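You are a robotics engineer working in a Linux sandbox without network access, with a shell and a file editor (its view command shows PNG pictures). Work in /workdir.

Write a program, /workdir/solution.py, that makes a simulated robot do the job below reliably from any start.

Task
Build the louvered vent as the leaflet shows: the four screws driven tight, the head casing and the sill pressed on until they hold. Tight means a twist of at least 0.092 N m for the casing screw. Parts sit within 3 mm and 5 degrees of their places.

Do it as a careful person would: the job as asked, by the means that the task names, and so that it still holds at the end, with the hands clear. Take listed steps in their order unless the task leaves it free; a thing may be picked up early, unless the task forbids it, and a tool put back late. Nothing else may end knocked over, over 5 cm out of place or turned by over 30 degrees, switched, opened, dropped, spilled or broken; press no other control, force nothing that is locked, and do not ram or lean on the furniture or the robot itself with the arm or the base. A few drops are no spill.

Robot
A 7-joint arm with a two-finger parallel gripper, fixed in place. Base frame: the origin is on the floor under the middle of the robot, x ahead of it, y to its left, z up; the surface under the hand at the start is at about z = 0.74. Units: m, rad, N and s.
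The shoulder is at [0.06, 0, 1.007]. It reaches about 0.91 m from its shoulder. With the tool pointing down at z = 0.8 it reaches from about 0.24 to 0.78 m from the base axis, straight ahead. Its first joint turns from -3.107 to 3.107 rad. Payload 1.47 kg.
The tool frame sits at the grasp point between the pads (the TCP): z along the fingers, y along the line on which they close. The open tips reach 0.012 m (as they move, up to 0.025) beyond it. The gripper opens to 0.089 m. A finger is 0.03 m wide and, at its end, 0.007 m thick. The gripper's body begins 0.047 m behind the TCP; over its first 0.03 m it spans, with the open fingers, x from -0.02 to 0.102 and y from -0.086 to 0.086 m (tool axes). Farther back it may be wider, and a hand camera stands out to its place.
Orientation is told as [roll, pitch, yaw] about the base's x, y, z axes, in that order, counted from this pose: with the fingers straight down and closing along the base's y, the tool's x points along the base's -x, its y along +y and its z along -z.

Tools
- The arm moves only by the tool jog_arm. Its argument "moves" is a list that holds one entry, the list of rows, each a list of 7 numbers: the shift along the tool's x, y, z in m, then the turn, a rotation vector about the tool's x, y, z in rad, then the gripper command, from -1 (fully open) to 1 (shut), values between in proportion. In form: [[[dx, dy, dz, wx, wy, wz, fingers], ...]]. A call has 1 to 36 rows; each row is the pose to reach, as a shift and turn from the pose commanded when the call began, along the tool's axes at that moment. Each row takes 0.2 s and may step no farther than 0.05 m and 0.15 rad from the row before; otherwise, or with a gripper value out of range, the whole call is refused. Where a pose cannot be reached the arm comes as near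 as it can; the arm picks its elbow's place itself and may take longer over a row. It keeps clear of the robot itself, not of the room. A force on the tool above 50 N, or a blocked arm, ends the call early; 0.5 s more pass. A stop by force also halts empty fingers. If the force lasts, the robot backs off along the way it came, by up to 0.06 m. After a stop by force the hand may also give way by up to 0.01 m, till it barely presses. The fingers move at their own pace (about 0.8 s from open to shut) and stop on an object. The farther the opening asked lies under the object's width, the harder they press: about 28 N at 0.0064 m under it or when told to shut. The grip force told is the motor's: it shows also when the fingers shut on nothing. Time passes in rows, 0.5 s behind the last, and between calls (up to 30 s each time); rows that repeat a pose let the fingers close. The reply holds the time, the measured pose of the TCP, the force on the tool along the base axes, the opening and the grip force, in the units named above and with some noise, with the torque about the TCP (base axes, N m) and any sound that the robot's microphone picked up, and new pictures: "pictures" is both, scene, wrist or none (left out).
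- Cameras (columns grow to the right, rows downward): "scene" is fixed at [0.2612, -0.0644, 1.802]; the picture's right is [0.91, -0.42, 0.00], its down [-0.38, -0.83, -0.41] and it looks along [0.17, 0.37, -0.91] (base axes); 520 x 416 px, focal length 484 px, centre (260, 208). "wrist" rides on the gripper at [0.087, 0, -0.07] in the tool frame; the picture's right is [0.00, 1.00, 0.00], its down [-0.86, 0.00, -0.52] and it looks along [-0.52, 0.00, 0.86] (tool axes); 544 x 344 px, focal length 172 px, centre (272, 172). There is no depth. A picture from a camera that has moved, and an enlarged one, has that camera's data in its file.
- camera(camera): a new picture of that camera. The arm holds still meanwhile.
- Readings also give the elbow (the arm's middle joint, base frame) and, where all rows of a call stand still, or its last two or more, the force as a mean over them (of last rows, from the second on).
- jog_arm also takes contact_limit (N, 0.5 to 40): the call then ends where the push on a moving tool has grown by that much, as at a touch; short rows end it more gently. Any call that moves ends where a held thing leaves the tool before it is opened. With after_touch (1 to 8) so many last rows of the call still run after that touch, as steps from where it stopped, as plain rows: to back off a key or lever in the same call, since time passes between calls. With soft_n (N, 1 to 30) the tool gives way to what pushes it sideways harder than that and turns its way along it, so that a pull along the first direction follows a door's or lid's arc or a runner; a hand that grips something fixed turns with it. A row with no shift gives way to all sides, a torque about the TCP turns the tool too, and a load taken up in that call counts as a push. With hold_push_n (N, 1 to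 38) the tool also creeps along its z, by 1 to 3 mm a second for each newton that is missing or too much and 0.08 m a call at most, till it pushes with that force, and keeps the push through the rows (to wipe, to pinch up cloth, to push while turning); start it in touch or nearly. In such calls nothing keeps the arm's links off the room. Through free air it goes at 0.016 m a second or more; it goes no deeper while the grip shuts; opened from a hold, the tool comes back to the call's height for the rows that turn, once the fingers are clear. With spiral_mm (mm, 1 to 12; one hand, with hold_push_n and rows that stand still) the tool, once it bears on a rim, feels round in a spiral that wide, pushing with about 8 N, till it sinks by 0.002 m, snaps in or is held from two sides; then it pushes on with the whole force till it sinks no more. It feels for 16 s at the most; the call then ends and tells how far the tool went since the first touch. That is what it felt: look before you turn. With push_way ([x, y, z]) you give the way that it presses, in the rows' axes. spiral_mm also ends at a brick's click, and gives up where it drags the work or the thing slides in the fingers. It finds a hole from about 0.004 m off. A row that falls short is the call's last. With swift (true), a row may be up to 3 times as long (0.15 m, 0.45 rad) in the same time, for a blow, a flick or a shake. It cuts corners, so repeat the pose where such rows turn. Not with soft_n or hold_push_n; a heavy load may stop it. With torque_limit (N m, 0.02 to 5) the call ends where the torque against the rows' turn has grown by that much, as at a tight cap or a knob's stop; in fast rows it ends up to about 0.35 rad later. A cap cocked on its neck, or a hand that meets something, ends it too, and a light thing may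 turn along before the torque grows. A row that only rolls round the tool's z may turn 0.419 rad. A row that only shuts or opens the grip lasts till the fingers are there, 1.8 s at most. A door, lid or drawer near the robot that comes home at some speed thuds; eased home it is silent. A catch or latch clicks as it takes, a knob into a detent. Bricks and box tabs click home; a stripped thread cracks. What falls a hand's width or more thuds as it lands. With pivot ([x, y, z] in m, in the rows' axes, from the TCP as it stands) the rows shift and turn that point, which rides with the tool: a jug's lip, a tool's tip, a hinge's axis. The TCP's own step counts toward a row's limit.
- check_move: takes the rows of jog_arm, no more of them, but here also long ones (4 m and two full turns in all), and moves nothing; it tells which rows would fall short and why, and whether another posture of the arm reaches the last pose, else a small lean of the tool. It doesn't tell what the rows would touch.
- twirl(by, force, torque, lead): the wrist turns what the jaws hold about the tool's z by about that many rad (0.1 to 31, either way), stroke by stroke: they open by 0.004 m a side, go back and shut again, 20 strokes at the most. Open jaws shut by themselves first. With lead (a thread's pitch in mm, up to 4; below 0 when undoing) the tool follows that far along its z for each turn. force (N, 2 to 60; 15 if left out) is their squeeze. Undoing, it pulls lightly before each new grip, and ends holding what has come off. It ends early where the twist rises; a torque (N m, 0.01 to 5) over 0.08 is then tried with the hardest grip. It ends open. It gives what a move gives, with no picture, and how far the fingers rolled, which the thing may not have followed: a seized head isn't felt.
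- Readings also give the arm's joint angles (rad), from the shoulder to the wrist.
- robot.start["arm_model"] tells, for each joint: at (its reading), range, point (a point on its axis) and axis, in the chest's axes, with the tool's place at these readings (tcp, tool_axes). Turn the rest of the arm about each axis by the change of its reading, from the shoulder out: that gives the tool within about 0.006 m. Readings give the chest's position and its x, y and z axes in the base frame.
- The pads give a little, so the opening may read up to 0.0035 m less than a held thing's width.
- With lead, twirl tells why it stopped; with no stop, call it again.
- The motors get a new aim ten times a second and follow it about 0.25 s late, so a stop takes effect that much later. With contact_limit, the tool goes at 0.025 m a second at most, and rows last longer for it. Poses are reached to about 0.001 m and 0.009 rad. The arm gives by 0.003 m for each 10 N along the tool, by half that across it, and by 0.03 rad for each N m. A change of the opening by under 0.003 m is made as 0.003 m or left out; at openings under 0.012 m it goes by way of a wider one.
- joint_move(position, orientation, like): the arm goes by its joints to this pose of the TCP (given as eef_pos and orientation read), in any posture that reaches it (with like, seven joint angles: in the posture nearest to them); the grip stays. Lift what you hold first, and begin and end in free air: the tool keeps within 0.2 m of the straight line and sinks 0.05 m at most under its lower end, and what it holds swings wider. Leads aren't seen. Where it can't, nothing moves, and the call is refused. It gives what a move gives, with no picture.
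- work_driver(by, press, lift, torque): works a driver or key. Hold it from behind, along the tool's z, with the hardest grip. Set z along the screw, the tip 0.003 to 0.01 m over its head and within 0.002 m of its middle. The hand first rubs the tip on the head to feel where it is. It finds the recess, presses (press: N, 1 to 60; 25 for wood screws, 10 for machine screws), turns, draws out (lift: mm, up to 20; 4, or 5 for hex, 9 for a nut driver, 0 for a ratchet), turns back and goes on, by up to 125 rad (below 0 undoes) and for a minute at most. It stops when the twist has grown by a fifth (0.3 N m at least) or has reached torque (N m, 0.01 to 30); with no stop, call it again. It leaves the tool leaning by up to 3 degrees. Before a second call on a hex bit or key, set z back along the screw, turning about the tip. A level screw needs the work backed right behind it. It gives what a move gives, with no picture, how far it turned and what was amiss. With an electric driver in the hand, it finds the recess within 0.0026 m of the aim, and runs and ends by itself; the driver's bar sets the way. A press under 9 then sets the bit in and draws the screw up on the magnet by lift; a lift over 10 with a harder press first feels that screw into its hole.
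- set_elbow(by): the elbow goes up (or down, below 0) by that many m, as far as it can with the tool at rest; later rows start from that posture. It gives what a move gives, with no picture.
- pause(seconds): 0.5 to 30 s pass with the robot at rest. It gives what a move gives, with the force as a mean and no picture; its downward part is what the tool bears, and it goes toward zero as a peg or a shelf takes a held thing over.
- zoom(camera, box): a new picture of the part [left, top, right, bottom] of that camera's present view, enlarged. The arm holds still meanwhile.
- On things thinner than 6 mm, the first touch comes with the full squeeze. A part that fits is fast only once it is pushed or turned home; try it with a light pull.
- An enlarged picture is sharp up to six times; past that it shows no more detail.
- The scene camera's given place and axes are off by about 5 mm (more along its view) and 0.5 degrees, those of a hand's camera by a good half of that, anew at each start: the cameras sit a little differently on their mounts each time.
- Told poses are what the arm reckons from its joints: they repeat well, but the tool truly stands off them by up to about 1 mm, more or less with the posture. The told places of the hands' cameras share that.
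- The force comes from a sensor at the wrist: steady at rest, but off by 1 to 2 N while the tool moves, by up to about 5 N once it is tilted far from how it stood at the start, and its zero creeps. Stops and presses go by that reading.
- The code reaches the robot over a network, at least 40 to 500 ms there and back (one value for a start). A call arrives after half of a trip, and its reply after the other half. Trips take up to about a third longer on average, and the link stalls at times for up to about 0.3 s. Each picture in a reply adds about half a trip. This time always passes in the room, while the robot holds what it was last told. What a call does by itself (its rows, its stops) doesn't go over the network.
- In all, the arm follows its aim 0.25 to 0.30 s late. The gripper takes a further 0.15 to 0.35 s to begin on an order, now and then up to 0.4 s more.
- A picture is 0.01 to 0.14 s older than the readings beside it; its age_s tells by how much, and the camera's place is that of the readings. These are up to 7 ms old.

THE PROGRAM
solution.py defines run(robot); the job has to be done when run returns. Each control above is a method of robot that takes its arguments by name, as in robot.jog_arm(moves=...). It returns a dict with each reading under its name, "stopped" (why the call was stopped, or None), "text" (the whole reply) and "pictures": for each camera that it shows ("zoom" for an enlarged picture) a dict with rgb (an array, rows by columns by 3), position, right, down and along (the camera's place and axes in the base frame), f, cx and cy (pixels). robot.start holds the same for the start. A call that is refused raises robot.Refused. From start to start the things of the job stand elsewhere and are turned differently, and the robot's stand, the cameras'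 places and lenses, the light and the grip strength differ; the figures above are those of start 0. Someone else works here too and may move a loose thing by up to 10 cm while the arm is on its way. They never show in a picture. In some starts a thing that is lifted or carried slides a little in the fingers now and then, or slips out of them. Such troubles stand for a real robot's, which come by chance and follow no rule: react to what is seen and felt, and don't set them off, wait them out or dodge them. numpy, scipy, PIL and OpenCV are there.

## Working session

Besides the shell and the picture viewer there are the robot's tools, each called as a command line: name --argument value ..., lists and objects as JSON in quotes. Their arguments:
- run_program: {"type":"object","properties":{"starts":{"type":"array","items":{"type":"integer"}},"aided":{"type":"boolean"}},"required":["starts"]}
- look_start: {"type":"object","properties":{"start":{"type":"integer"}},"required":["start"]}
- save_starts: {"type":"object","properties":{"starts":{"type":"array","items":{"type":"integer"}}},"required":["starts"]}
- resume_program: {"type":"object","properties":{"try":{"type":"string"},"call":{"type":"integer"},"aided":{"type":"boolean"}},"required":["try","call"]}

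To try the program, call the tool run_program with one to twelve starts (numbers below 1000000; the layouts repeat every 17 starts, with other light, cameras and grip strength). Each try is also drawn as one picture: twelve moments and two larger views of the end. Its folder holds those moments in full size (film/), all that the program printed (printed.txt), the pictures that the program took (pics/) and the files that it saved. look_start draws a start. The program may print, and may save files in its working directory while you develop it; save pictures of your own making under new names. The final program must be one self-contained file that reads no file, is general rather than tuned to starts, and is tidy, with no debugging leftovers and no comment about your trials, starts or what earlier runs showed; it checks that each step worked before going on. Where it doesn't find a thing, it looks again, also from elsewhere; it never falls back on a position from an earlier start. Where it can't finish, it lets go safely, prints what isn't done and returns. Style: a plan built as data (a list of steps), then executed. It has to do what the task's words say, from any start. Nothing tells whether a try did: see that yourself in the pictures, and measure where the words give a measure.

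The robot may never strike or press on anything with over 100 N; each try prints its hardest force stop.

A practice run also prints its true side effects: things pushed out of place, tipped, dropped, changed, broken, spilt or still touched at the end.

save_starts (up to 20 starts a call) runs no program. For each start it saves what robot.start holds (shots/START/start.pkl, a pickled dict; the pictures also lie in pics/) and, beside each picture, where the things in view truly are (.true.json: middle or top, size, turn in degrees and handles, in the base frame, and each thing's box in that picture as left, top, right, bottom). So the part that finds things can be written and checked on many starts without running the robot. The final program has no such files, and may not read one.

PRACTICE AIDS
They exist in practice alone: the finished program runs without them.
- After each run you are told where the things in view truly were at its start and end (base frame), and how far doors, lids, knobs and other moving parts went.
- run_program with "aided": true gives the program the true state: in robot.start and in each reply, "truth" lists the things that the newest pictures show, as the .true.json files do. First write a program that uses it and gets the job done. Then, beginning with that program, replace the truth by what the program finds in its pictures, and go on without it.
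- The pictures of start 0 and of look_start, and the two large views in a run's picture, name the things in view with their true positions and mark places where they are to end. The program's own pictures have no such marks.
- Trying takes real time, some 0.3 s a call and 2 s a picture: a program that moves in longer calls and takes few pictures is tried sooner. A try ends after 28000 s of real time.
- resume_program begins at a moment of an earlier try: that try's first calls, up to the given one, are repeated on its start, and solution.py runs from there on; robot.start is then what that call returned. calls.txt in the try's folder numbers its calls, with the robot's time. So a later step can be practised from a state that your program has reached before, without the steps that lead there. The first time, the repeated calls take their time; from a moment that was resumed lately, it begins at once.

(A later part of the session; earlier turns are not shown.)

```bash
cd /workdir/dev; sed -n 420,760p p5_job.py
```

```text
                goal = self.slat_pose(groove, way) @ grip.held
                worth = min(worth, self.merit(goal, grip.width + 6 * MM, ["litter"], 2 * MM))
        return worth

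    def target_for(self, grip):
        """The first empty groove to which a slat can be brought in a grip, and how deep; None if there is none."""
        targets = [(groove, depth) for groove in self.grooves for depth in (24 * MM, 18 * MM)]
        return next((target for target in targets if self.room_to_insert(grip, *target) > 0.3), None)

    def grip_slat(self, pose, grip):
        """Shut the fingers on a slat, from a little way off."""
        goal = pose @ grip.hand
        if self.feel(goal) < 4 * MM:
            hold = self.arm.tool.inv() @ goal @ grip.held.inv()
            if self.shut_on(SLAT, hold, 0.975 * grip.width, 0.075 * grip.width + 2 * MM):
                self.hold.p[1] -= (self.hold @ SLAT.middle)[1]
                return True
        return False

    def take_slat(self):
        slot, groove = self.slots[0], self.grooves[0]
        self.target = groove, 24 * MM if 0 < groove < 8 else 18 * MM

        def merit(option):
            pose, grip = option
            worth = min(self.merit(pose @ grip.hand, grip.gap, [f"slat {slot}"], 1.5 * MM),
                        self.room_to_insert(grip, *self.target))
            return worth > 0 and worth * self.nearness(pose @ grip.hand, self.slat_pose(*self.target) @ grip.hand)

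        options = [(grip.cost, (self.slot_pose(slot) @ flip, grip))
                   for grip in usual_grips() for flip in SLAT.flips[:2]]
        pose, grip = self.choose(options, "take a slat", merit)
        self.arm.set_gap(grip.gap)
        self.travel(pose @ grip.hand + 0.045 * Z)
        self.glide(pose @ grip.hand + 0.03 * Z)
        taken = self.grip_slat(pose, grip)
        self.room.drop(f"slat {self.slots.pop(0)}")
        self.rise(0.082)
        if not taken:
            self.astray[SLAT] = self.on_table(pose.p)
            raise Trouble("the fingers missed the slat")

    def retrieve_slat(self):
        """Find a slat that went astray and take it up, unless it sits in a pair of grooves."""
        slots = {slot: self.slot_pose(slot) for slot in range(9) if slot not in self.slots}
        grooves = [self.slat_pose(groove, depth) for groove in self.grooves for depth in (0.03, GROOVE_LENGTH)]
        for _ in range(4):
            found = self.find_astray(SLAT, self.astray[SLAT], ("slat", "frame's louver"), [*slots.values(), *grooves])
            for slot, pose in slots.items():
                if np.all(np.abs(pose.local(found @ SLAT.bulk) - SLAT.middle) < SLAT.half + 0.01) and self.tries % 3:
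                    self.slots.insert(0, slot)
                    return self.take_slat()
            for groove in self.grooves:
                spread = np.abs(self.slat_pose(groove, 0).local(found @ SLAT.bulk))
                if np.all(spread < (0.069, 0.0065, 0.07)) and self.tries % 3:
                    self.unpushed = groove
                    return None
            if len(self.tried) < 2 and self.take_stray_slat(found):
                return None
            self.tried.clear()
            self.drag_slat(found if found.y[2] > 0 else found @ SLAT.flips[1])
        raise Trouble("the slat does not come to lie where it can be taken")

    def take_stray_slat(self, found):
        """Take a slat as it lies, if possible so that it can be put in at once. Tells whether there was a way."""
        def merit(option):
            pose, grip = option
            worth = self.untried(pose @ grip.hand) and self.room_to_take(pose @ grip.hand, grip.gap)
            return worth > 0 and worth * (1 if self.target_for(grip) else 0.4)

        options = [(grip.cost / 2, (found @ flip, grip)) for grip in odd_grips() for flip in SLAT.flips]
        with self.room.having("stray", found, SLAT.box):
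            choice = best_of(options, merit)
            if choice is None:
                return False
            pose, grip = choice
            self.target, goal = self.target_for(grip), pose @ grip.hand
            note("   GRIP", grip.cost, grip.gap, self.frame.R.T @ goal.z, grip.hand.p * 1000, self.target)
            self.arm.set_gap(grip.gap)
            self.travel(goal - 0.04 * goal.z)
        unloaded = self.arm.force
        self.tried.append(goal)
        if not self.grip_slat(pose, grip):
            self.glide(goal - 0.04 * goal.z)
            raise Trouble("the fingers missed the slat")
        self.draw_out(unloaded)
        self.tried.clear()
        return True

    def drag_slat(self, pose):
        """Slide a slat to where it lies more freely."""
        sides = pose @ (np.array([(x, 0, z) for x in range(-50, 51, 25) for z in (-9, 67)]) * MM)

        def freedom(shift):
            return np.mean([np.clip(min(self.room_for(side[None] + shift, 0, ["table"])) / 0.01, 0.1, 1)
                            for side in sides])

        shifts = [(0.1 * (0.3 - back), pose @ (SLAT.middle + SLAT.half * (Y - back * way)), far * pose.R @ way)
                  for way, far, back in product((X, -X, Z, -Z), (0.03, 0.055, 0.085), (0, 0.3))]
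        self.drag(SLAT, pose, pose.y, shifts, freedom)

    def lay_slat_aside(self):
        """Lay the held slat flat on the rack, or across the slats in it, with an edge standing out for a new grip."""
        across = len(self.slots) > 4
        bed = RACK_SLOTS[self.slots] if across else np.delete(RACK_SLOTS, self.slots)
        level, rim = (SLAT_FOOT + SLAT.height, 0.04) if across else (RACK_HEIGHT, 0.055)
        options = []
        for side, quarter, flip, share in product((1, -1), (1, 3), SLAT.flips[:2], (0, 0.3, 0.5, 0.7, 1)):
            middle = self.rack @ (side * rim * (share == 0), bed.mean(), level)
            flat = Pose(R=turn(Z * (self.rack.yaw + quarter * np.pi / 2))) @ SLAT_LYING @ flip
            pose = Pose(R=turn(share * turn_between((flat @ self.hold.inv()).z, -Z))) @ flat
            pose += middle - (pose @ SLAT.corners)[:, 2].min() * Z
            options.append((share - np.linalg.norm(middle - self.frame.p), pose))
        gap = self.grip_gap + 0.012
        pose = self.choose(options, "lay the slat down",
                           lambda pose: self.merit(pose @ self.hold.inv() + 3 * MM * Z, gap, ["litter"], 2 * MM))
        self.lay_down(pose, gap)
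        self.astray[SLAT] = self.on_table(pose @ SLAT.middle)

    def insert_slat(self):
        groove, depth = self.target
        self.travel(self.slat_pose(groove, -0.045) @ self.hold.inv())
        for offset in self.groove_offsets:
            hand = Pose(np.r_[offset, 0] * MM) @ self.hold.inv()
            self.glide(self.slat_pose(groove, -SLIDE) @ hand)
            if self.feel(self.slat_pose(groove, depth) @ hand) < min(9 * MM, depth - 0.012):
                if SLAT not in self.astray:
                    self.groove_offsets = round_about(offset, self.groove_offsets)
                by_edges, self.unpushed = self.grip_gap > 0.03, groove
                self.let_go(self.grip_gap + 6 * MM)
                return self.glide(self.arm.aim - 0.035 * (self.arm.aim.z if by_edges else self.frame.R @ DOWN_GROOVE))
        self.glide(self.slat_pose(groove, -0.045) @ hand)
        self.target = None
        raise Trouble("the slat does not go into its grooves")

    def push_slat(self, groove, offset):
        """Push a slat down its grooves with shut fingers. Tells how far short of home it ended."""
        home = self.slat_pose(groove, GROOVE_LENGTH)
        options = []
        for (rank, lean), roll in product(enumerate(np.array([20, -20, 30, -30, 40, -40]) * DEG), (23, 35)):
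            side = np.sign(lean)
            hand = grasp((offset, 0, SLAT.height), (lean < 0) * np.pi, lean, 0, -side * CORNER, -side * roll * DEG)
            options.append((0.05 * rank + (roll - 23) / 40, home @ hand))
        goal = self.choose(options, "push the slat",
                           lambda pose: min(self.merit(pose + out * home.z, MM, ["frame"]) for out in (0, 0.055)))
        self.arm.set_gap(0)
        self.travel(goal + 0.055 * home.z)
        short = self.feel(goal - 5 * MM * home.z, 6) - 5 * MM
        self.glide(goal + 0.055 * home.z)
        return short

    def fit_slat(self):
        if self.unpushed is None and self.part is not SLAT:
            if SLAT in self.astray:
                self.retrieve_slat()
            else:
                self.take_slat()
        if self.part is SLAT and self.target is None:
            self.lay_slat_aside()
            self.retrieve_slat()
        if self.part is SLAT:
            if self.target is None:
                raise Trouble("the slat cannot be put in as it is held")
            self.insert_slat()
        groove = self.unpushed
        shorts = [self.push_slat(groove, 0)]
        if shorts[0] > 3 * MM:
            shorts = [self.push_slat(groove, offset) for offset in (0.035, -0.035, 0)]
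        self.unpushed, home = None, self.slat_pose(groove, GROOVE_LENGTH)
        if np.abs(shorts).max() > 3 * MM:
            self.astray[SLAT] = self.on_table(home @ SLAT.middle)
            raise Trouble("the slat is not home in its grooves")
        self.astray.pop(SLAT, None)
        self.grooves.remove(groove)
        self.room.put(f"frame's louver {groove}", home, SLAT.box)

    # ---- casings

    def fit_casing(self, v):
        places = [self.frame @ Pose.flat(0, v * MM, FRAME_HEIGHT, yaw) for yaw in (0, np.pi)]
        if self.part is not CASING:
            self.take_bar(CASING, places)
        self.seat(places)
        self.room.put(f"frame's casing {v}", self.frame, (-144, 144, v - 16, v + 16, 50, 63))

    def check_casing(self, v):
        """Measure a casing's two screw holes, which have to lie over the frame's."""
        for screw in np.flatnonzero(SCREW_HOLES[:, 1] * v > 0):
            place = self.frame @ (SCREW_HOLES[screw] + CASING.height * Z)
            self.look_down(place, 0.2, slant=0.15 * (self.tries % 4))
            view = self.eye.look(place)
            pixel = view.hole(place, 5.4 * MM, 4 * MM)
            if pixel is None or np.linalg.norm(view.at_height(pixel, place[2]) - place) > 3 * MM:
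                raise Trouble("the casing's hole is not over the frame's")
            self.holes[screw] = view.at_height(pixel, place[2])

    # ---- screws

    @staticmethod
    def screw_grip(pose):
        """The grip on a screw's head that leaves its shank free."""
        return grasp(pose.p, pose.yaw, SCREW_LEAN, SCREW.width, -CORNER)

    def pinch_screw(self, pose, grip, gap, leeway, skew=0.0):
        """Take a screw off the table. The jaws turn one that lies askew between them."""
        note('   PINCH', gap, skew / DEG, np.degrees(np.arccos(-grip.z[2])))
        pose, grip = self.approach(SCREW, pose, grip, gap)
        self.glide(grip + 10 * MM * Z)
        short = self.feel(grip - 3 * MM * Z, 2, 2 * MM) - 3 * MM
        self.arm.move(self.arm.aim + MM * Z)
        hold = self.arm.tool.inv() @ (Pose(pose.p + short * Z, turn(Z * skew) @ pose.R))
        if short > 3.5 * MM or not self.shut_on(SCREW, hold, SCREW.width, leeway):
            self.tried.append(grip)
            self.rise(0.04)
            raise Trouble("the fingers missed the screw")
        self.hold.p[1] = 0
        self.leads[SCREW].pop(0)
        self.rise(0.01)

    def head_merit(self, pose, gap=0.02):
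        return self.untried(self.screw_grip(pose)) and self.merit(self.screw_grip(pose), gap, ["table"])

    def take_screw(self):
        """Take a screw by its head; one that lies awkwardly is first shifted to where there is room."""
        for _ in range(5):
            pose = self.find(SCREW)
            for gap in (0.02, 0.015):
                if self.head_merit(pose, gap) > 0.3:
                    return self.pinch_screw(pose, self.screw_grip(pose), gap, 2.5 * MM)
            options = []
            for skew, way, lean, slack in product((0, 25, -25), (0, 180), (0, 20, -20, 40, 55), (11, 6)):
                across = abs(np.sin(skew * DEG))
                point, gap = pose @ (0.0115 * across * X), SCREW.width + slack * MM + 0.02 * across
                for edge in [-CORNER * np.sign(lean)] if lean else [0, -0.01, 0.01]:
                    grip = grasp(point, pose.yaw + (skew + way) * DEG, lean * DEG, SCREW.width, edge)
                    cost = 0.7 * across + abs(lean) / 250 + 5 * abs(edge) + 0.02 * (11 - slack)
                    options.append((cost, (grip, gap, skew * DEG)))
            choice = best_of(options, lambda option: self.untried(option[0]) and self.merit(*option[:2], ["table"]))
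            if choice is None:
                self.sweep_screw(pose)
            else:
                self.shift_screw(pose, *choice)
        raise Trouble("the screw does not come to lie where it can be taken")

    def room_to_lie(self, pose):
        """The merit of a pose on the table for a screw."""
        if not self.ground.bears(pose @ (2 * SCREW.bulk)):
            return -1.0
        return min(self.ground.clearance(pose @ SCREW.bulk, 0.008),
                   self.room.clearance(pose @ SCREW.bulk, 0.008, ["table", "litter"])) / 0.015

    def bed_for_screw(self, held, hold, gap):
        """A pose on the ground in view where a screw can be laid down and then be taken by its head, or None."""
        def merit(pose):
            worth = self.room_to_lie(pose)
            if worth > 0:
                worth = min(worth, self.merit(pose @ hold.inv(), gap, ["table"]))
            return min(worth, 2 * self.head_merit(pose) - 1.1) if worth > 0 else worth

        middle, options = self.on_table(self.ground.middle), []
        for dx, dy, yaw in product(*[np.linspace(-0.12, 0.12, 9)] * 2, np.arange(-6, 6) * np.pi / 6):
            pose = Pose.flat(*(middle + (dx, dy, 0)), held.yaw + yaw)
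            options.append((3 * np.hypot(dx, dy) + abs(yaw) / 20, pose))
        return best_of(options, merit)

    def shift_screw(self, pose, grip, gap, skew):
        """Take a screw as it lies and lay it down better: close by, or else in front of the frame."""
        held, here = Pose(pose.p, turn(Z * skew) @ pose.R), self.ground
        bed = self.bed_for_screw(held, grip.inv() @ held, gap)
        if bed is None:
            self.ground_in_front(SCREW, pose, 0.1)
            bed = self.bed_for_screw(held, grip.inv() @ held, gap)
        if bed is None:
            self.ground = here
            return self.sweep_screw(pose)
        there, self.ground = self.ground, here
        self.pinch_screw(pose, grip, gap, 6 * MM, skew)
        self.ground = there
        self.lay_down(bed, min(gap, self.grip_gap + 0.008))
        self.leads[SCREW].insert(0, bed.p)

    def sweeps(self, pose):
        """Ways to push a screw with an edge of the shut fingers: (cost, (the tool's first pose, its shift))."""
        tips, hand = upright(rectangle(-15, 15, -7, 7), finger_reach(0) / MM), hand_spheres(0)
        middle, body = self.on_table(pose @ SCREW.middle), pose @ SCREW.corners[::3]
        for swing, side, (tilt, roll), aside in product(range(24), range(4), SWEEP_TILTS, (0, 0.5, -0.5, 1, -1)):
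            way = heading(self.frame.yaw + swing * 15 * DEG)
            left = np.cross(Z, way)
            R = turn((tilt * left + roll * way) * DEG) @ axes_from(-Z, turn(Z * side * np.pi / 2) @ way)
            corners = tips @ R.T
            span = ((body - middle) @ left * np.sign(aside)).max() + np.ptp(corners @ left) / 2 - 4 * MM
            through = Pose(middle + aside * span * left - corners.mean(0) * (1, 1, 0) - corners[:, 2].min() * Z, R)
            backs = np.arange(-10, 60, 2) * MM
            spheres = through @ hand[hand[:, 2] > 0, :3] - backs[:, None, None] * way
            apart = (np.linalg.norm(spheres[:, :, None] - body, axis=-1) - hand[hand[:, 2] > 0, 3:]).min((1, 2))
            if apart.min() < -2 * MM:
                back = backs[apart < 2 * MM].max() + 2 * MM
                for far in (0.12, 0.08, 0.05, 0.03):
                    gain = far * way @ unit(self.frame @ STATIONS[0] - middle)
                    cost = (tilt + abs(roll)) / 100 + 0.6 * abs(aside) + 0.3 * (side % 2 == 0) + 0.3 * (far < 0.04)
                    yield cost - 5 * gain * (1 - abs(aside)), (through - back * way, far * way)

    def sweep_screw(self, pose):
        """Push a screw to where it has more room, if possible toward the front of the frame."""
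        def merit(option):
            start, shift = option
            worth = self.untried(start) and self.room_to_lie(pose + shift)
            for share in np.linspace(0, 1, 7):
                if worth > 0:
                    worth = min(worth, self.merit(start + share * shift, MM, ["table"], 6 * MM))
            return worth

        start, shift = self.choose(self.sweeps(pose), "take or shift the screw", merit)
        note("   SWEEP", self.frame.R.T @ shift * 1000, self.frame.R.T @ start.z, merit((start, shift)))
        self.tried.append(start)
        self.arm.set_gap(0)
        self.travel(start + 0.015 * Z)
        self.feel(start - 3 * MM * Z, 2, 2 * MM)
        self.arm.move(self.arm.aim + MM * Z)
        self.feel(self.arm.aim + shift, 5)
        self.leads[SCREW].insert(0, self.on_table(self.arm.tool @ (finger_reach(0) * Z) + 0.02 * unit(shift)))
        self.rise(0.03)

    def insert_screw(self, screw):
        """Lower the held screw into a hole, feeling round for it, and let go."""
        hole = self.holes[screw]

        def tool_for(upright):
            return upright @ (self.hold @ SCREW_TIP).inv()

        def merit(upright):
            tool = tool_for(upright)
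            return min(self.merit(pose, 0.02, ["frame"]) for pose in (tool, tool + 0.025 * Z, tool - 0.04 * tool.z))

        options = [(abs(swing) / 10, Pose(hole, axes_from(heading(self.arm.model.outward(hole) + swing), -Z)))
                   for swing in np.arange(-6, 6) * np.pi / 6]
        upright = self.choose(options, "stand the screw", merit)
        self.travel(tool_for(upright) + 0.025 * Z)
        grid = sorted(product(range(-3, 4), range(-1, 2)), key=lambda cell: np.hypot(cell[0], 1.7 * cell[1]))
        for along, across in grid:
            goal = tool_for(upright) + 1.2 * MM * (along * upright.z + across * upright.y)
```

```bash
cd /workdir/dev; sed -n 760,1030p p5_job.py
```

```text
            goal = tool_for(upright) + 1.2 * MM * (along * upright.z + across * upright.y)
            self.glide(goal + 4 * MM * Z)
            if self.feel(goal - 7 * MM * Z, 2.5, MM) < 3 * MM:
                self.heads[screw] = hole
                self.let_go(0.02)
                self.arm.move(self.arm.aim - 0.04 * self.arm.aim.z)
                return self.room.put(f"screw {screw}", Pose(hole), (-5, 5, -5, 5, 0, 16))
            self.glide(self.arm.aim + (goal.p[2] + 4 * MM - self.arm.aim.p[2]) * Z)
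        self.rise(0.03)
        raise Trouble("the screw does not go into its hole")

    def stand_screw(self, screw):
        if screw not in self.heads:
            if self.part is not SCREW:
                self.take_screw()
            self.insert_screw(screw)
        hole = self.holes[screw]
        top = hole + SCREW_STANDS * Z
        for swing, slant, least in ((0, 0, 0.6), (1, 0.15, 0.5), (-1, 0.15, 0.4)):
            self.look_down(top, 0.2, self.arm.model.outward(top) + swing, slant)
            head, share = self.eye.look(top).fit(STANDING_HEAD, Pose(hole), (2 * MM, 2 * MM, 0, 0, 0, 0), 2 * MM)
            if share > least:
                self.heads[screw] = head.p
                return
        del self.heads[screw]
        self.room.drop(f"screw {screw}")
        self.lose(SCREW, hole)
        raise Trouble("the screw does not stand in its hole")

    def take_driver(self):
        self.find_driver()
        options = []
        for side, skew, (lean, height, back) in product(range(4), (0, 5, -5, 10, -10, 15, -15), DRIVER_GRIPS):
            yaw = self.driver.yaw + (90 * side + skew) * DEG
            grip = Pose(self.driver @ (height * MM * Z) + back * MM * heading(yaw), grasp(Z, yaw, lean * DEG, 0).R)
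            options.append((abs(skew) / 20 + abs(lean + 30) / 60, grip))
        grip = self.choose(options, "take the driver", lambda grip: self.untried(grip) and min(
            self.merit(grip + rise * Z, 0.07, ["driver"]) for rise in (0, 0.09)))
        self.arm.set_gap(0.07)
        self.travel(grip - 0.08 * grip.z)
        pose, share = self.eye.look(self.driver @ DRIVER.corners).fit(DRIVER, self.driver, STANDING, 4 * MM)
        if share < 0.5 or np.linalg.norm(pose @ DRIVER.middle - self.driver @ DRIVER.middle) > 7 * MM:
            self.tried.append(grip)
            raise Trouble("the driver is no longer seen where it was")
        hold = grip.inv() @ Pose(self.driver.p, axes_from(Z, grip.x))
        if self.feel(grip) > 4 * MM or not self.shut_on(DRIVER, hold, 45 * MM, 7 * MM):
            self.glide(grip - 0.08 * grip.z)
            raise Trouble("the fingers missed the driver")
        self.driver_yaw = (grip @ hold).yaw
        self.room.drop("driver")
        self.glide(self.arm.aim + 0.09 * Z, step=0.01)

    def hover_driver(self, points, yaws, skip):
        """Bring the held driver upright over the first of some points. Gives its pose with the tip at that point."""
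        def merit(yaw):
            goals = [Pose.flat(*point, yaw) @ self.hold.inv() for point in points]
            worth = min(self.merit(goal, skip=skip) for goal in goals)
            return worth * self.nearness(goals[0]) if worth > 0 else worth

        pose = Pose.flat(*points[0], self.choose(yaws, "bring the driver there", merit))
        self.travel(pose @ self.hold.inv() + 0.045 * Z)
        return pose

    def measure_bit(self, pose):
        """Learn where the bit's tip is: its height by a light touch on a casing, the rest from a picture."""
        self.gauge(pose)
        for rise in (0.014, 0.008):
            self.rise(rise)
            driver = self.arm.tool @ self.hold
            tip, score = self.eye.look(driver.p, 0.025).point(BIT_SIDE, driver.p, 0.035, 0.008)
            note("   BIT", score, driver.local(tip) * 1000, self.hold.inv().p * 1000)
            if score > 0.5:
                pivot = driver @ (self.hold.inv().p * Z)
                self.hold = self.arm.tool.inv() @ Pose(tip, axes_from(pivot - tip, driver.x))
                return

    def run_driver(self):
        """Press the driver down, which runs it, till its clutch clicks or it sinks no more. Tells which."""
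        self.arm.sounds.clear()
        still = 0
        for push in (8, 10, 10, 10, 10, 12, 12, 12):
            height = self.arm.tool.p[2]
            self.arm.bear_down(push, 9)
            self.check_hold()
            still = still + 1 if height - self.arm.tool.p[2] < 0.5 * MM else 0
            if self.arm.heard("click") or still == 3:
                break
        return self.arm.heard("click")

    def free_bit(self, unloaded, untwisted):
        """Draw the bit out of a screw. It binds there, and would lift the frame, until push and twist are off it."""
        slack = 0.03
        for _ in range(30):
            push, twist = self.arm.force[2] - unloaded, self.arm.moment[2] - untwisted
            tip = Pose(self.arm.aim @ self.hold.p)
            note("   FREE", push, twist * 100)
            if abs(push) > 2.5:
                self.arm.move(self.arm.aim + np.clip(push / 2.2, -2, 5) * MM * Z)
            elif abs(twist) > slack:
                back = np.copysign(min(0.004 + abs(twist) / 20, 0.025), twist)
                self.arm.move(tip @ Pose(R=turn(Z * back)) @ tip.inv() @ self.arm.aim)
                slack += 0.003
            else:
                stopped = self.arm.move(self.arm.aim + 0.012 * Z, step=2 * MM, contact_limit=3 + max(push, 0))
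                if not stopped and self.arm.force[2] > unloaded - 3:
                    self.arm.ease_off(0.015)
                    return self.check_hold()
                slack = 0
        raise Trouble("the bit sticks in the screw")

    def drive_screw(self, screw):
        if self.part is not DRIVER:
            self.take_driver()
        head = self.heads[screw]
        beside = head - np.sign(SCREW_HOLES[screw, 0]) * (0.045 + 0.005 * self.tries) * self.frame.x
        yaws = [(abs(np.sin(swing)) / 8, self.frame.yaw + swing) for swing in np.arange(24) * np.pi / 12]
        pose = self.hover_driver([beside, head], yaws, ["frame", f"screw {screw}"])
        self.measure_bit(pose)
        for offset in ring(2.2 * MM, 4 if self.tries else 0):
            goal = Pose(head + offset, pose.R) @ self.hold.inv()
            self.glide(goal + (SCREW_STANDS + 8 * MM) * Z)
            unloaded, untwisted = self.arm.force[2], self.arm.moment[2]
            touch = self.feel(goal + 4 * MM * Z, 3, 2.5 * MM) + 4 * MM
            note("drive", offset, touch)
            if touch > 6 * MM or self.tries > 1:
                tight = self.run_driver()
                self.free_bit(unloaded, untwisted)
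                if tight:
                    return self.room.drop(f"screw {screw}")
            self.glide(goal + (SCREW_STANDS + 8 * MM) * Z)
        raise Trouble("the screw is not tight")

    def lower_driver(self, goal):
        """Feel the held driver into its stand: coarsely till the bit finds the hole, then finely till all goes in."""
        offsets, found = spiral(3.5 * MM, 12 + 6 * self.tries), False
        while offsets:
            over = goal + offsets.pop(0)
            self.glide(over + 0.03 * Z)
            short = self.feel(over - (STAND_HEIGHT - DRIVER_FOOT + 3 * MM) * Z, 3)
            if short < 0.04:
                return
            self.glide(over + 0.03 * Z)
            if short < 0.062 and not found:
                goal, offsets, found = over, spiral(1.7 * MM, 18)[1:], True
        raise Trouble("the driver does not go into its stand")

    def return_driver(self):
        """Put the driver back into its stand; if it has left the hand, see that it stands there."""
        if self.part is not DRIVER:
            return self.find_driver()
        mouth = self.on_table(self.driver.p) + STAND_HEIGHT * Z
        yaws = [(abs(swing), self.driver_yaw + swing) for swing in np.arange(-2, 3) * 6 * DEG]
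        self.lower_driver(self.hover_driver([mouth], yaws, ["stand"]) @ self.hold.inv())
        self.let_go(0.07)
        self.arm.move(self.arm.aim - 0.08 * self.arm.aim.z)
        self.room.put("driver", self.driver, DRIVER_BOX)

    # ---- the sill and the head casing

    def fit_end(self, part, u, yaws):
        """Set the sill or the head casing on its pegs, at a place along the frame, and press it home."""
        places = [self.frame @ Pose.flat(u * MM, 0, FRAME_HEIGHT, yaw * DEG) for yaw in yaws]
        if part.name not in self.room.things:
            if self.part is not part:
                self.take_bar(part, places)
            self.seat(places)
            self.room.put(part.name, places[0], part.box)
        top = self.frame @ (np.copysign(END_PEGS, u), 0, FRAME_HEIGHT + part.height)
        options = [(abs(swing) / 10, grasp(top, self.frame.yaw + np.pi / 2 + swing, 0, 0))
                   for swing in np.arange(-3, 4) * np.pi / 6]
        goal = self.choose(options, f"press the {part.name}", lambda pose: self.merit(pose, MM, ["frame", part.name]))
        self.arm.set_gap(0)
        self.travel(goal + 0.01 * Z)
        height = self.feel(goal - 8 * MM * Z, step=2 * MM) - 8 * MM
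        seated = -3 * MM < height < 4 * MM
        for push in (12, 20, 26, 31, 36) if seated else ():
            self.arm.bear_down(push, 4)
            if self.arm.heard("snap"):
                break
        note("press", height * 1000, self.arm.heard("snap"), self.arm.tool.p[2] - goal.p[2])
        self.arm.ease_off(0.04)
        if not seated or not self.arm.heard("snap") and self.tries % 2:
            self.room.drop(part.name)
            self.lose(part, top)
            raise Trouble(f"the {part.name} is not on its pegs")
        if not self.arm.heard("snap"):
            raise Trouble(f"the {part.name} did not snap home")

    def stand_clear(self):
        self.look_down(self.frame.p, 0.42)

    def put_back(self):
        """Put whatever the hand holds back where it came from."""
        if self.part is DRIVER:
            self.return_driver()
        elif self.part:
            pose, self.ground = self.source
            self.lose(self.part, pose.p)
            self.lay_down(pose, self.grip_gap + 8 * MM)

    def recover(self):
        """Ease off whatever the hand touches. A part that has failed three times is put back, to be taken anew."""
        try:
            self.arm.move(self.arm.aim + 0.02 * Z, contact_limit=10)
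            self.check_hold()
            if self.tries % 3 == 2 and self.part is not SLAT:
                self.put_back()
        except self.faults as trouble:
            print(trouble)

    def give_up(self):
        """End with an empty hand that touches nothing."""
        with suppress(*self.faults):
            self.put_back()
        with suppress(*self.faults):
            if self.part:
                self.feel(self.arm.aim - (self.arm.aim.p[2] - self.table) * Z, 3)
                self.let_go(self.grip_gap + 0.012)
            self.rise(0.05)


TRIES = 8
PLAN = [
    ("find the frame", Job.find_frame),
    ("find the drivers", Job.find_driver),
    ("measure the frame", Job.calibrate),
    ("find the slats", Job.find_rack),
    *[(f"slat {slat}", Job.fit_slat) for slat in (1, 2)],
    ("measure the frame again", Job.relocate_frame),
    *[(f"slat {slat}", Job.fit_slat) for slat in range(3, 10)],
    ("measure the frame once more", Job.relocate_frame),
    ("far side casing", Job.fit_casing, 74),
    ("check the far side casing", Job.check_casing, 74),
    ("near side casing", Job.fit_casing, -74),
    ("check the near side casing", Job.check_casing, -74),
    *[(f"stand screw {screw + 1}", Job.stand_screw, screw) for screw in range(4)],
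    *[(f"drive screw {screw + 1}", Job.drive_screw, screw) for screw in range(4)],
    ("put the driver back", Job.return_driver),
    ("sill", Job.fit_end, SILL, -156, (90, -90)),
    ("head casing", Job.fit_end, HEAD, 165.2, (-90,)),
    ("stand clear", Job.stand_clear),
]


def carry_out(job, step):
    """Do one step of the plan, trying again where it fails. Tells whether it was done."""
    what, action, *arguments = step
    job.tried.clear()
    for job.tries in range(TRIES):
        job.ground = None
        try:
            action(job, *arguments)
            return True
        except job.faults as trouble:
            print(f"{what}: {trouble}")
            job.recover()
    return False


def run(robot):
    job = Job(robot)
    for index, step in enumerate(PLAN):
        if not carry_out(job, step):
            job.give_up()
            print("Not done:", ", ".join(what for what, *_ in PLAN[index:]))
            return
    print("The vent is built.")
```

```bash
cd /workdir/dev; S=1.5 python3 lg.py 2 084_start98 239 243 265 287; grep -n "def hand_spheres" -A32 p2_parts.py p1_core.py | cut -c1-170; grep -n "def finger_reach" -A6 p*.py | cut -c1-170
```

```text
p1_core.py:318:def hand_spheres(gap):
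p1_core.py-319-    """The hand as spheres in the tool's axes: rows of x, y, z and radius."""
p1_core.py-320-    inner, tip, knuckle = gap / MM / 2, finger_reach(gap) / MM, 48 + 26 * gap / Arm.OPEN
p1_core.py-321-    half = [(x, inner + 3.5, tip - back, 3.5) for x in (-12.5, -6, 0, 6, 12.5) for back in (3.5, 12, 22)]
p1_core.py-322-    half += [(x, inner + 9, tip - back, 4) for x in (-4, 4) for back in (10, 17, 25, 34)]
p1_core.py-323-    half += [(x, y, z, radius) for x in (-7, 7) for y, z, radius in (
p1_core.py-324-        (inner + 8, tip - 48, 9), ((inner + 8 + knuckle) / 2, -36, 11), (knuckle, -45, 12), (knuckle, -62, 12))]
p1_core.py-325-    half += [(x, y, z, 14) for x in (-14, 16) for y in (12, 38) for z in (-59, -80)]
p1_core.py-326-    half += [(-42, 8, -94, 14), (-42, 8, -121, 14), (0, 13, -110, 40), (0, 13, -145, 40), (0, 0, -190, 50),
p1_core.py-327-             (0, 0, -247, 65), (55, 0, -100, 18), (91, 0, -84, 23), (91, 0, -102, 23)]
p1_core.py-328-    return np.r_[half, np.array(half) * (1, -1, 1, 1)] * MM
p1_core.py-329-
p1_core.py-330-
p1_core.py-331-def grasp(point, yaw, lean, width, edge=0.0, roll=0.0):
p1_core.py-332-    """The tool's pose that has the fingertips at a point: their middle, or a place along their edge.
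p1_core.py-333-
p1_core.py-334-    The camera points toward the yaw; a lean above 0 raises it, about the line on which the jaws close.
p1_core.py-335-    """
p1_core.py-336-    R = turn(heading(yaw) * roll) @ axes_from(-Z, heading(yaw)) @ turn(Y * lean)
p1_core.py-337-    return Pose(np.asarray(point) + 3 * MM * Z - R @ (edge, 0, finger_reach(width) - 3 * MM), R)
p1_core.py:305:def finger_reach(gap):
p1_core.py-306-    """How far the fingertips reach beyond the TCP."""
p1_core.py-307-    return (25 - 13 * (gap / Arm.OPEN) ** 2.5) * MM
p1_core.py-308-
p1_core.py-309-
p1_core.py-310-def hand_blocks(gap):
p1_core.py-311-    """The corners of the two fingers and of the palm, in the tool's axes."""
```

View /workdir/pics/a.png

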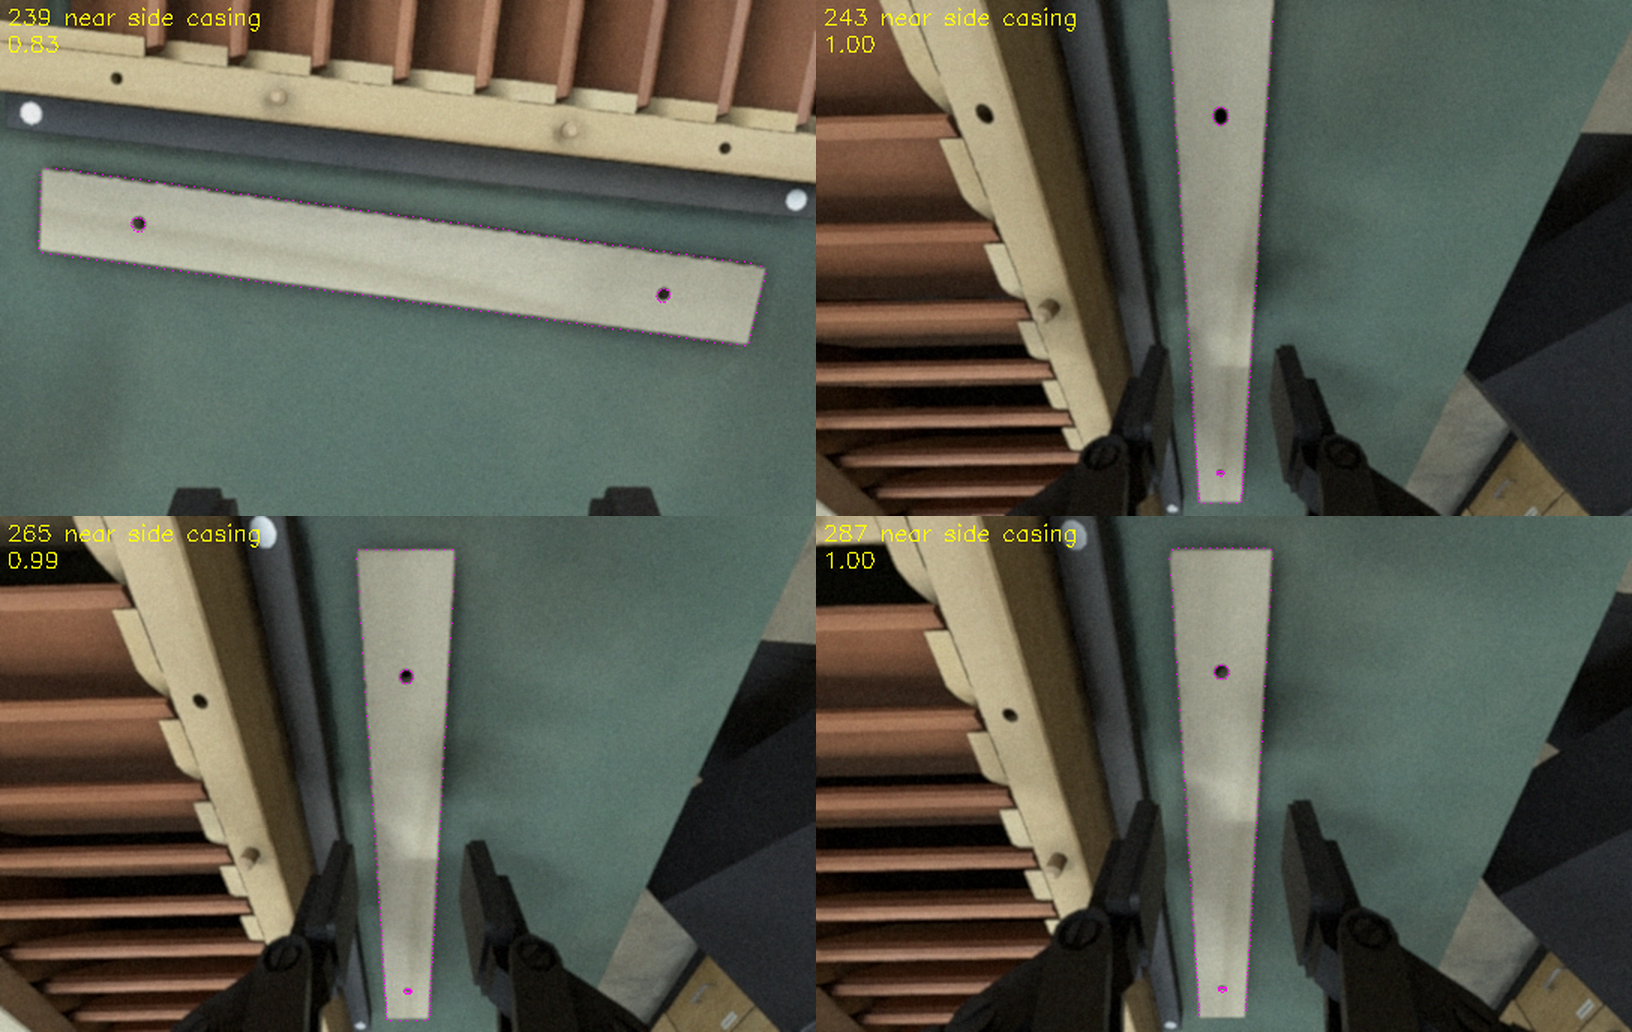

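```bash
cd /workdir/dev; grep -n "FRAME_BOXES" -A3 p2_parts.py | cut -c1-170; cd ../runs; sed -n '/== stand screw 4/,/== drive screw 1/p' 084_start90/log.txt | cut -c1-200 | head -90
```

```text
86:FRAME_BOXES = [*((u - 3, u + 3, v - 3, v + 3, 50, 58) for u, v in PEGS),
87-               *((-165, 165, v - 9, v + 9, 0, 50) for v in (-73, 73)),
88-               *((u - 9, u + 9, -82, 82, 0, 50) for u in (-156, 156)),
89-               *((-157, 157, v - 8, v + 8, 0, 16) for v in (-89.5, 89.5)),
[406] == stand screw 4 t 747.8
[408]    search thin steel [('0.22', 418, -37), ('0.22', 393, -189), ('0.19', 342, -193)]
[410]    search thin steel [('0.23', 418, -42), ('0.21', 329, -70), ('0.20', 340, 27)]
[412]    search thin steel [('0.23', 226, -212), ('0.23', 112, -206), ('0.22', 261, -213), ('0.22', 169, -187)]
[413]    search thin steel [('0.23', 183, -207), ('0.22', 225, -14), ('0.22', 260, -12), ('0.20', 175, 77)]
[414]    search thin steel [('0.20', 397, -187), ('0.20', 260, -213), ('0.19', 366, -173), ('0.18', 527, -153)]
[415]    search thin steel [('0.25', 423, -42), ('0.20', 397, -187), ('0.19', 368, 31), ('0.17', 486, 35)]
[417]    search thin steel [('0.23', 421, -46), ('0.21', 329, -70), ('0.20', 341, 26)]
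[419]    search thin steel [('0.22', 295, -145), ('0.21', 343, 19), ('0.20', 269, -38), ('0.20', 220, -20)]
[420]    search thin steel [('0.26', 155, 92), ('0.21', 165, 142), ('0.20', 349, 209), ('0.17', 204, 125)]
[421]    search thin steel [('0.20', 419, -47), ('0.18', 390, -43), ('0.18', 603, -4), ('0.17', 561, 69)]
[422]    search thin steel [('0.20', 426, 173), ('0.17', 436, 11), ('0.17', 500, 267), ('0.17', 479, -20)]
[424]    search thin steel [('0.19', -376, -207), ('0.17', -472, -278), ('0.17', -411, -278), ('0.16', -601, -167)]
[425]    search thin steel [('0.24', -372, 78), ('0.17', -484, 107), ('0.17', -545, 71), ('0.17', -451, 126)]
[426]    search thin steel [('0.23', -110, -94), ('0.21', -272, -279), ('0.20', -228, -280), ('0.20', -146, -217)]
[427]    search thin steel [('0.22', -229, 115), ('0.20', -222, 78), ('0.19', -174, -71), ('0.19', -261, 115)]
[429]    search thin steel [('0.23', -374, 66), ('0.22', -251, 115), ('0.20', -373, -47)]
[431]    search thin steel [('0.18', -31, -280), ('0.18', -99, -280), ('0.18', -83, -127), ('0.18', -121, -121)]
[432]    search thin steel [('0.18', -158, -91), ('0.18', -107, -220), ('0.18', -74, -225), ('0.17', -140, -215)]
[433]    search thin steel [('0.20', 223, -209), ('0.18', -7, -280), ('0.18', 249, -278), ('0.18', 146, -130)]
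[434]    search thin steel [('0.18', 121, -221), ('0.17', 150, -225), ('0.17', 83, -215), ('0.17', 82, -91)]
[434] PRINT stand screw 4: no screw was found
[437]    search thin steel [('0.22', 227, -211), ('0.21', 114, -206), ('0.21', 261, -212), ('0.21', 152, -203)]
[438]    search thin steel [('0.26', 170, -190), ('0.22', 225, -14), ('0.21', 260, -12), ('0.20', 175, 77)]
[439]    search thin steel [('0.20', 397, -187), ('0.20', 260, -213), ('0.19', 298, -145), ('0.19', 366, -173)]
[440]    search thin steel [('0.25', 423, -42), ('0.21', 397, -187), ('0.19', 368, 27), ('0.17', 332, -148)]
[442]    search thin steel [('0.25', 266, -215), ('0.24', 172, -278), ('0.23', 140, -278)]
[443]    fit screw share 0.33 at [ 266.9 -213.1    0. ] d [ 1.7 -1.   0. ] [0.  0.  3.6]
[443]    fit screw share 0.39 at [ 267.1 -190.7    0. ] d [-1.  -0.8  0. ] [0.  0.  6.7]
[445]    search thin steel [('0.23', 418, -43), ('0.20', 341, 26), ('0.20', 329, -68)]
[447]    search thin steel [('0.22', 296, -145), ('0.21', 365, 18), ('0.21', 221, -21), ('0.20', 271, -38)]
[448]    search thin steel [('0.25', 155, 92), ('0.21', 260, -18), ('0.20', 165, 143), ('0.18', 317, 247)]
[449]    search thin steel [('0.21', 419, -43), ('0.18', 562, 68), ('0.18', 534, 88), ('0.17', 603, -55)]
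[450]    search thin steel [('0.19', 426, 173), ('0.17', 438, 10), ('0.17', 487, -26), ('0.17', 490, 274)]
[452]    search thin steel [('0.19', -376, -207), ('0.17', -601, -150), ('0.17', -428, -278), ('0.17', -393, -277)]
[453]    search thin steel [('0.25', -376, 76), ('0.18', -482, 110), ('0.17', -456, 124), ('0.17', -429, -141)]
[454]    search thin steel [('0.26', -111, -93), ('0.23', -221, -278), ('0.23', -254, -279), ('0.20', -195, -195)]
[455]    search thin steel [('0.23', -252, 114), ('0.20', -223, 78), ('0.18', -173, 74), ('0.17', -175, -72)]
[457]    search thin steel [('0.23', -370, 69), ('0.22', -383, -24), ('0.21', -251, 114)]
[459]    search thin steel [('0.19', -76, -280), ('0.18', -22, -280), ('0.18', -100, -126), ('0.18', -133, -121)]
[460]    search thin steel [('0.18', -126, -218), ('0.18', -82, -224), ('0.17', -158, -213), ('0.16', -181, -69)]
[461]    search thin steel [('0.18', -12, -279), ('0.18', 223, -209), ('0.18', 140, -130), ('0.18', 230, -278)]
[462]    search thin steel [('0.18', 128, -222), ('0.18', 135, -92), ('0.17', 88, -217), ('0.16', 87, -92)]
[462] PRINT stand screw 4: no screw was found
[465]    search thin steel [('0.25', 113, -207), ('0.23', 174, -190), ('0.22', 227, -211), ('0.21', 261, -211)]
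[466]    search thin steel [('0.25', 184, -209), ('0.23', 225, -14), ('0.22', 260, -12), ('0.20', 133, -93)]
[467]    search thin steel [('0.20', 397, -187), ('0.20', 260, -213), ('0.19', 298, -146), ('0.19', 366, -173)]
[468]    search thin steel [('0.25', 423, -42), ('0.20', 397, -187), ('0.19', 368, 28), ('0.17', 424, -166)]
[470]    search thin steel [('0.26', 130, -89), ('0.22', 268, -211), ('0.21', 10, -279)]
[472]    search thin steel [('0.25', 264, -213), ('0.24', 227, -211), ('0.21', 167, -67)]
[473]    fit screw share 0.31 at [ 266.  -211.9    0. ] d [ 1.5 -1.5  0. ] [0.  0.  3.9]
[473]    fit screw share 0.41 at [ 266.1 -189.2    0. ] d [-1.1 -0.4  0. ] [0.  0.  6.1]
[474]    SWEEP [56.6 56.6  0. ] [ 0.  0. -1.] 0.09379811150332289
[478]     jog_arm {'contact_limit': 2} stop: stopped in row 10: touch [] F [0.3, 0.3, 1.4] M [-0.05, 0.06, 0.0] gap 0.0 z 0.7648
[478]    feel short 3.3 tcp [ 268.1 -231.    25.3] q [ 0.6  0.4 -0.5  2.3  0.4  0.6 -1.8]
[480]    feel short 0.3 tcp [ 324.7 -174.6   26.3] q [ 0.4  0.6 -0.5  1.9  0.4  0.7 -1.8]
[483]    UNWIND [ 0.9 -0.2 -0.8  2.3 -0.2  0.6  0.1] [ 0.  -0.1 -0.   2.3 -0.   0.6  0. ] took 1.8999999999999773
[485]    search thin steel [('0.43', 299, -146), ('0.25', 286, -228), ('0.21', 304, -116)]
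[486]    fit screw share 1.00 at [ 299.  -145.8    0. ] d [0.5 0.4 0. ] [ 0.   0.  -2.2]
[486]    fit screw share 0.43 at [ 303.6 -123.2    0. ] d [-0.5  0.7  0. ] [ 0.  0. -3.]
[487]    PINCH 0.02 0.0 0.0
[491]    fit screw share 0.93 at [ 298.3 -146.2    0. ] d [-0.6  0.5  0. ] [0. 0. 0.]
[493]     jog_arm {'contact_limit': 2} stop: stopped in row 7: touch [] F [0.1, 0.3, 1.4] M [-0.04, 0.04, 0.01] gap 0.02 z 0.766
[493]    feel short 4.6 tcp [ 298.4 -146.9   26.5] q [ 0.   0.5  0.   1.9 -0.   0.7 -0.5]
[495]    shut screw True 8.8 tool z [   0.    0. -100.]
[498]     jog_arm {'contact_limit': 2.5} stop: stopped in row 6: touch [] F [0.3, 0.2, 1.3] M [-0.04, 0.09, 0.01] gap 0.0088 z 0.7658
[498]    feel short 4.5 tcp [ 299.3 -188.1   26.3] q [-0.2  0.5  0.2  2.1 -0.2  0.6 -1.5]
[502]    search thin steel [('0.45', 300, -187), ('0.23', 226, -212), ('0.22', 277, -168)]
[503]    fit screw share 1.00 at [ 299.8 -187.3    0. ] d [ 0.  -0.2  0. ] [0.  0.  0.7]
[503]    fit screw share 0.50 at [ 281.6 -173.     0. ] d [-0.1 -0.1  0. ] [0.  0.  0.9]
[504]    PINCH 0.02 0.0 54.99999999999999
[507]    fit screw share 0.61 at [ 298.9 -187.9    0. ] d [0.3 1.  0. ] [ 0.   0.  -0.3]
[509]     jog_arm {'contact_limit': 2} stop: stopped in row 7: touch [] F [-0.9, 0.0, 0.1] M [0.04, -0.04, -0.08] gap 0.0195 z 0.7672
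[509]    feel short 4.5 tcp [ 307.  -194.4   27.7] q [-0.6  0.8  0.3  1.7  0.7  1.2 -2.4]
[511]    shut screw True 8.8 tool z [-64.  51. -57.]
[515]    feel short -0.8 tcp [113.  -54.2  93.8] q [ 0.4  0.8  0.1  1.2 -0.   1.6  0. ]
[519]    fit screw head share 1.00 at [105.3 -74.8  63. ] d [-0.3  0.3  0. ] [0. 0. 0.]
[519] == drive screw 1 t 931.3
```

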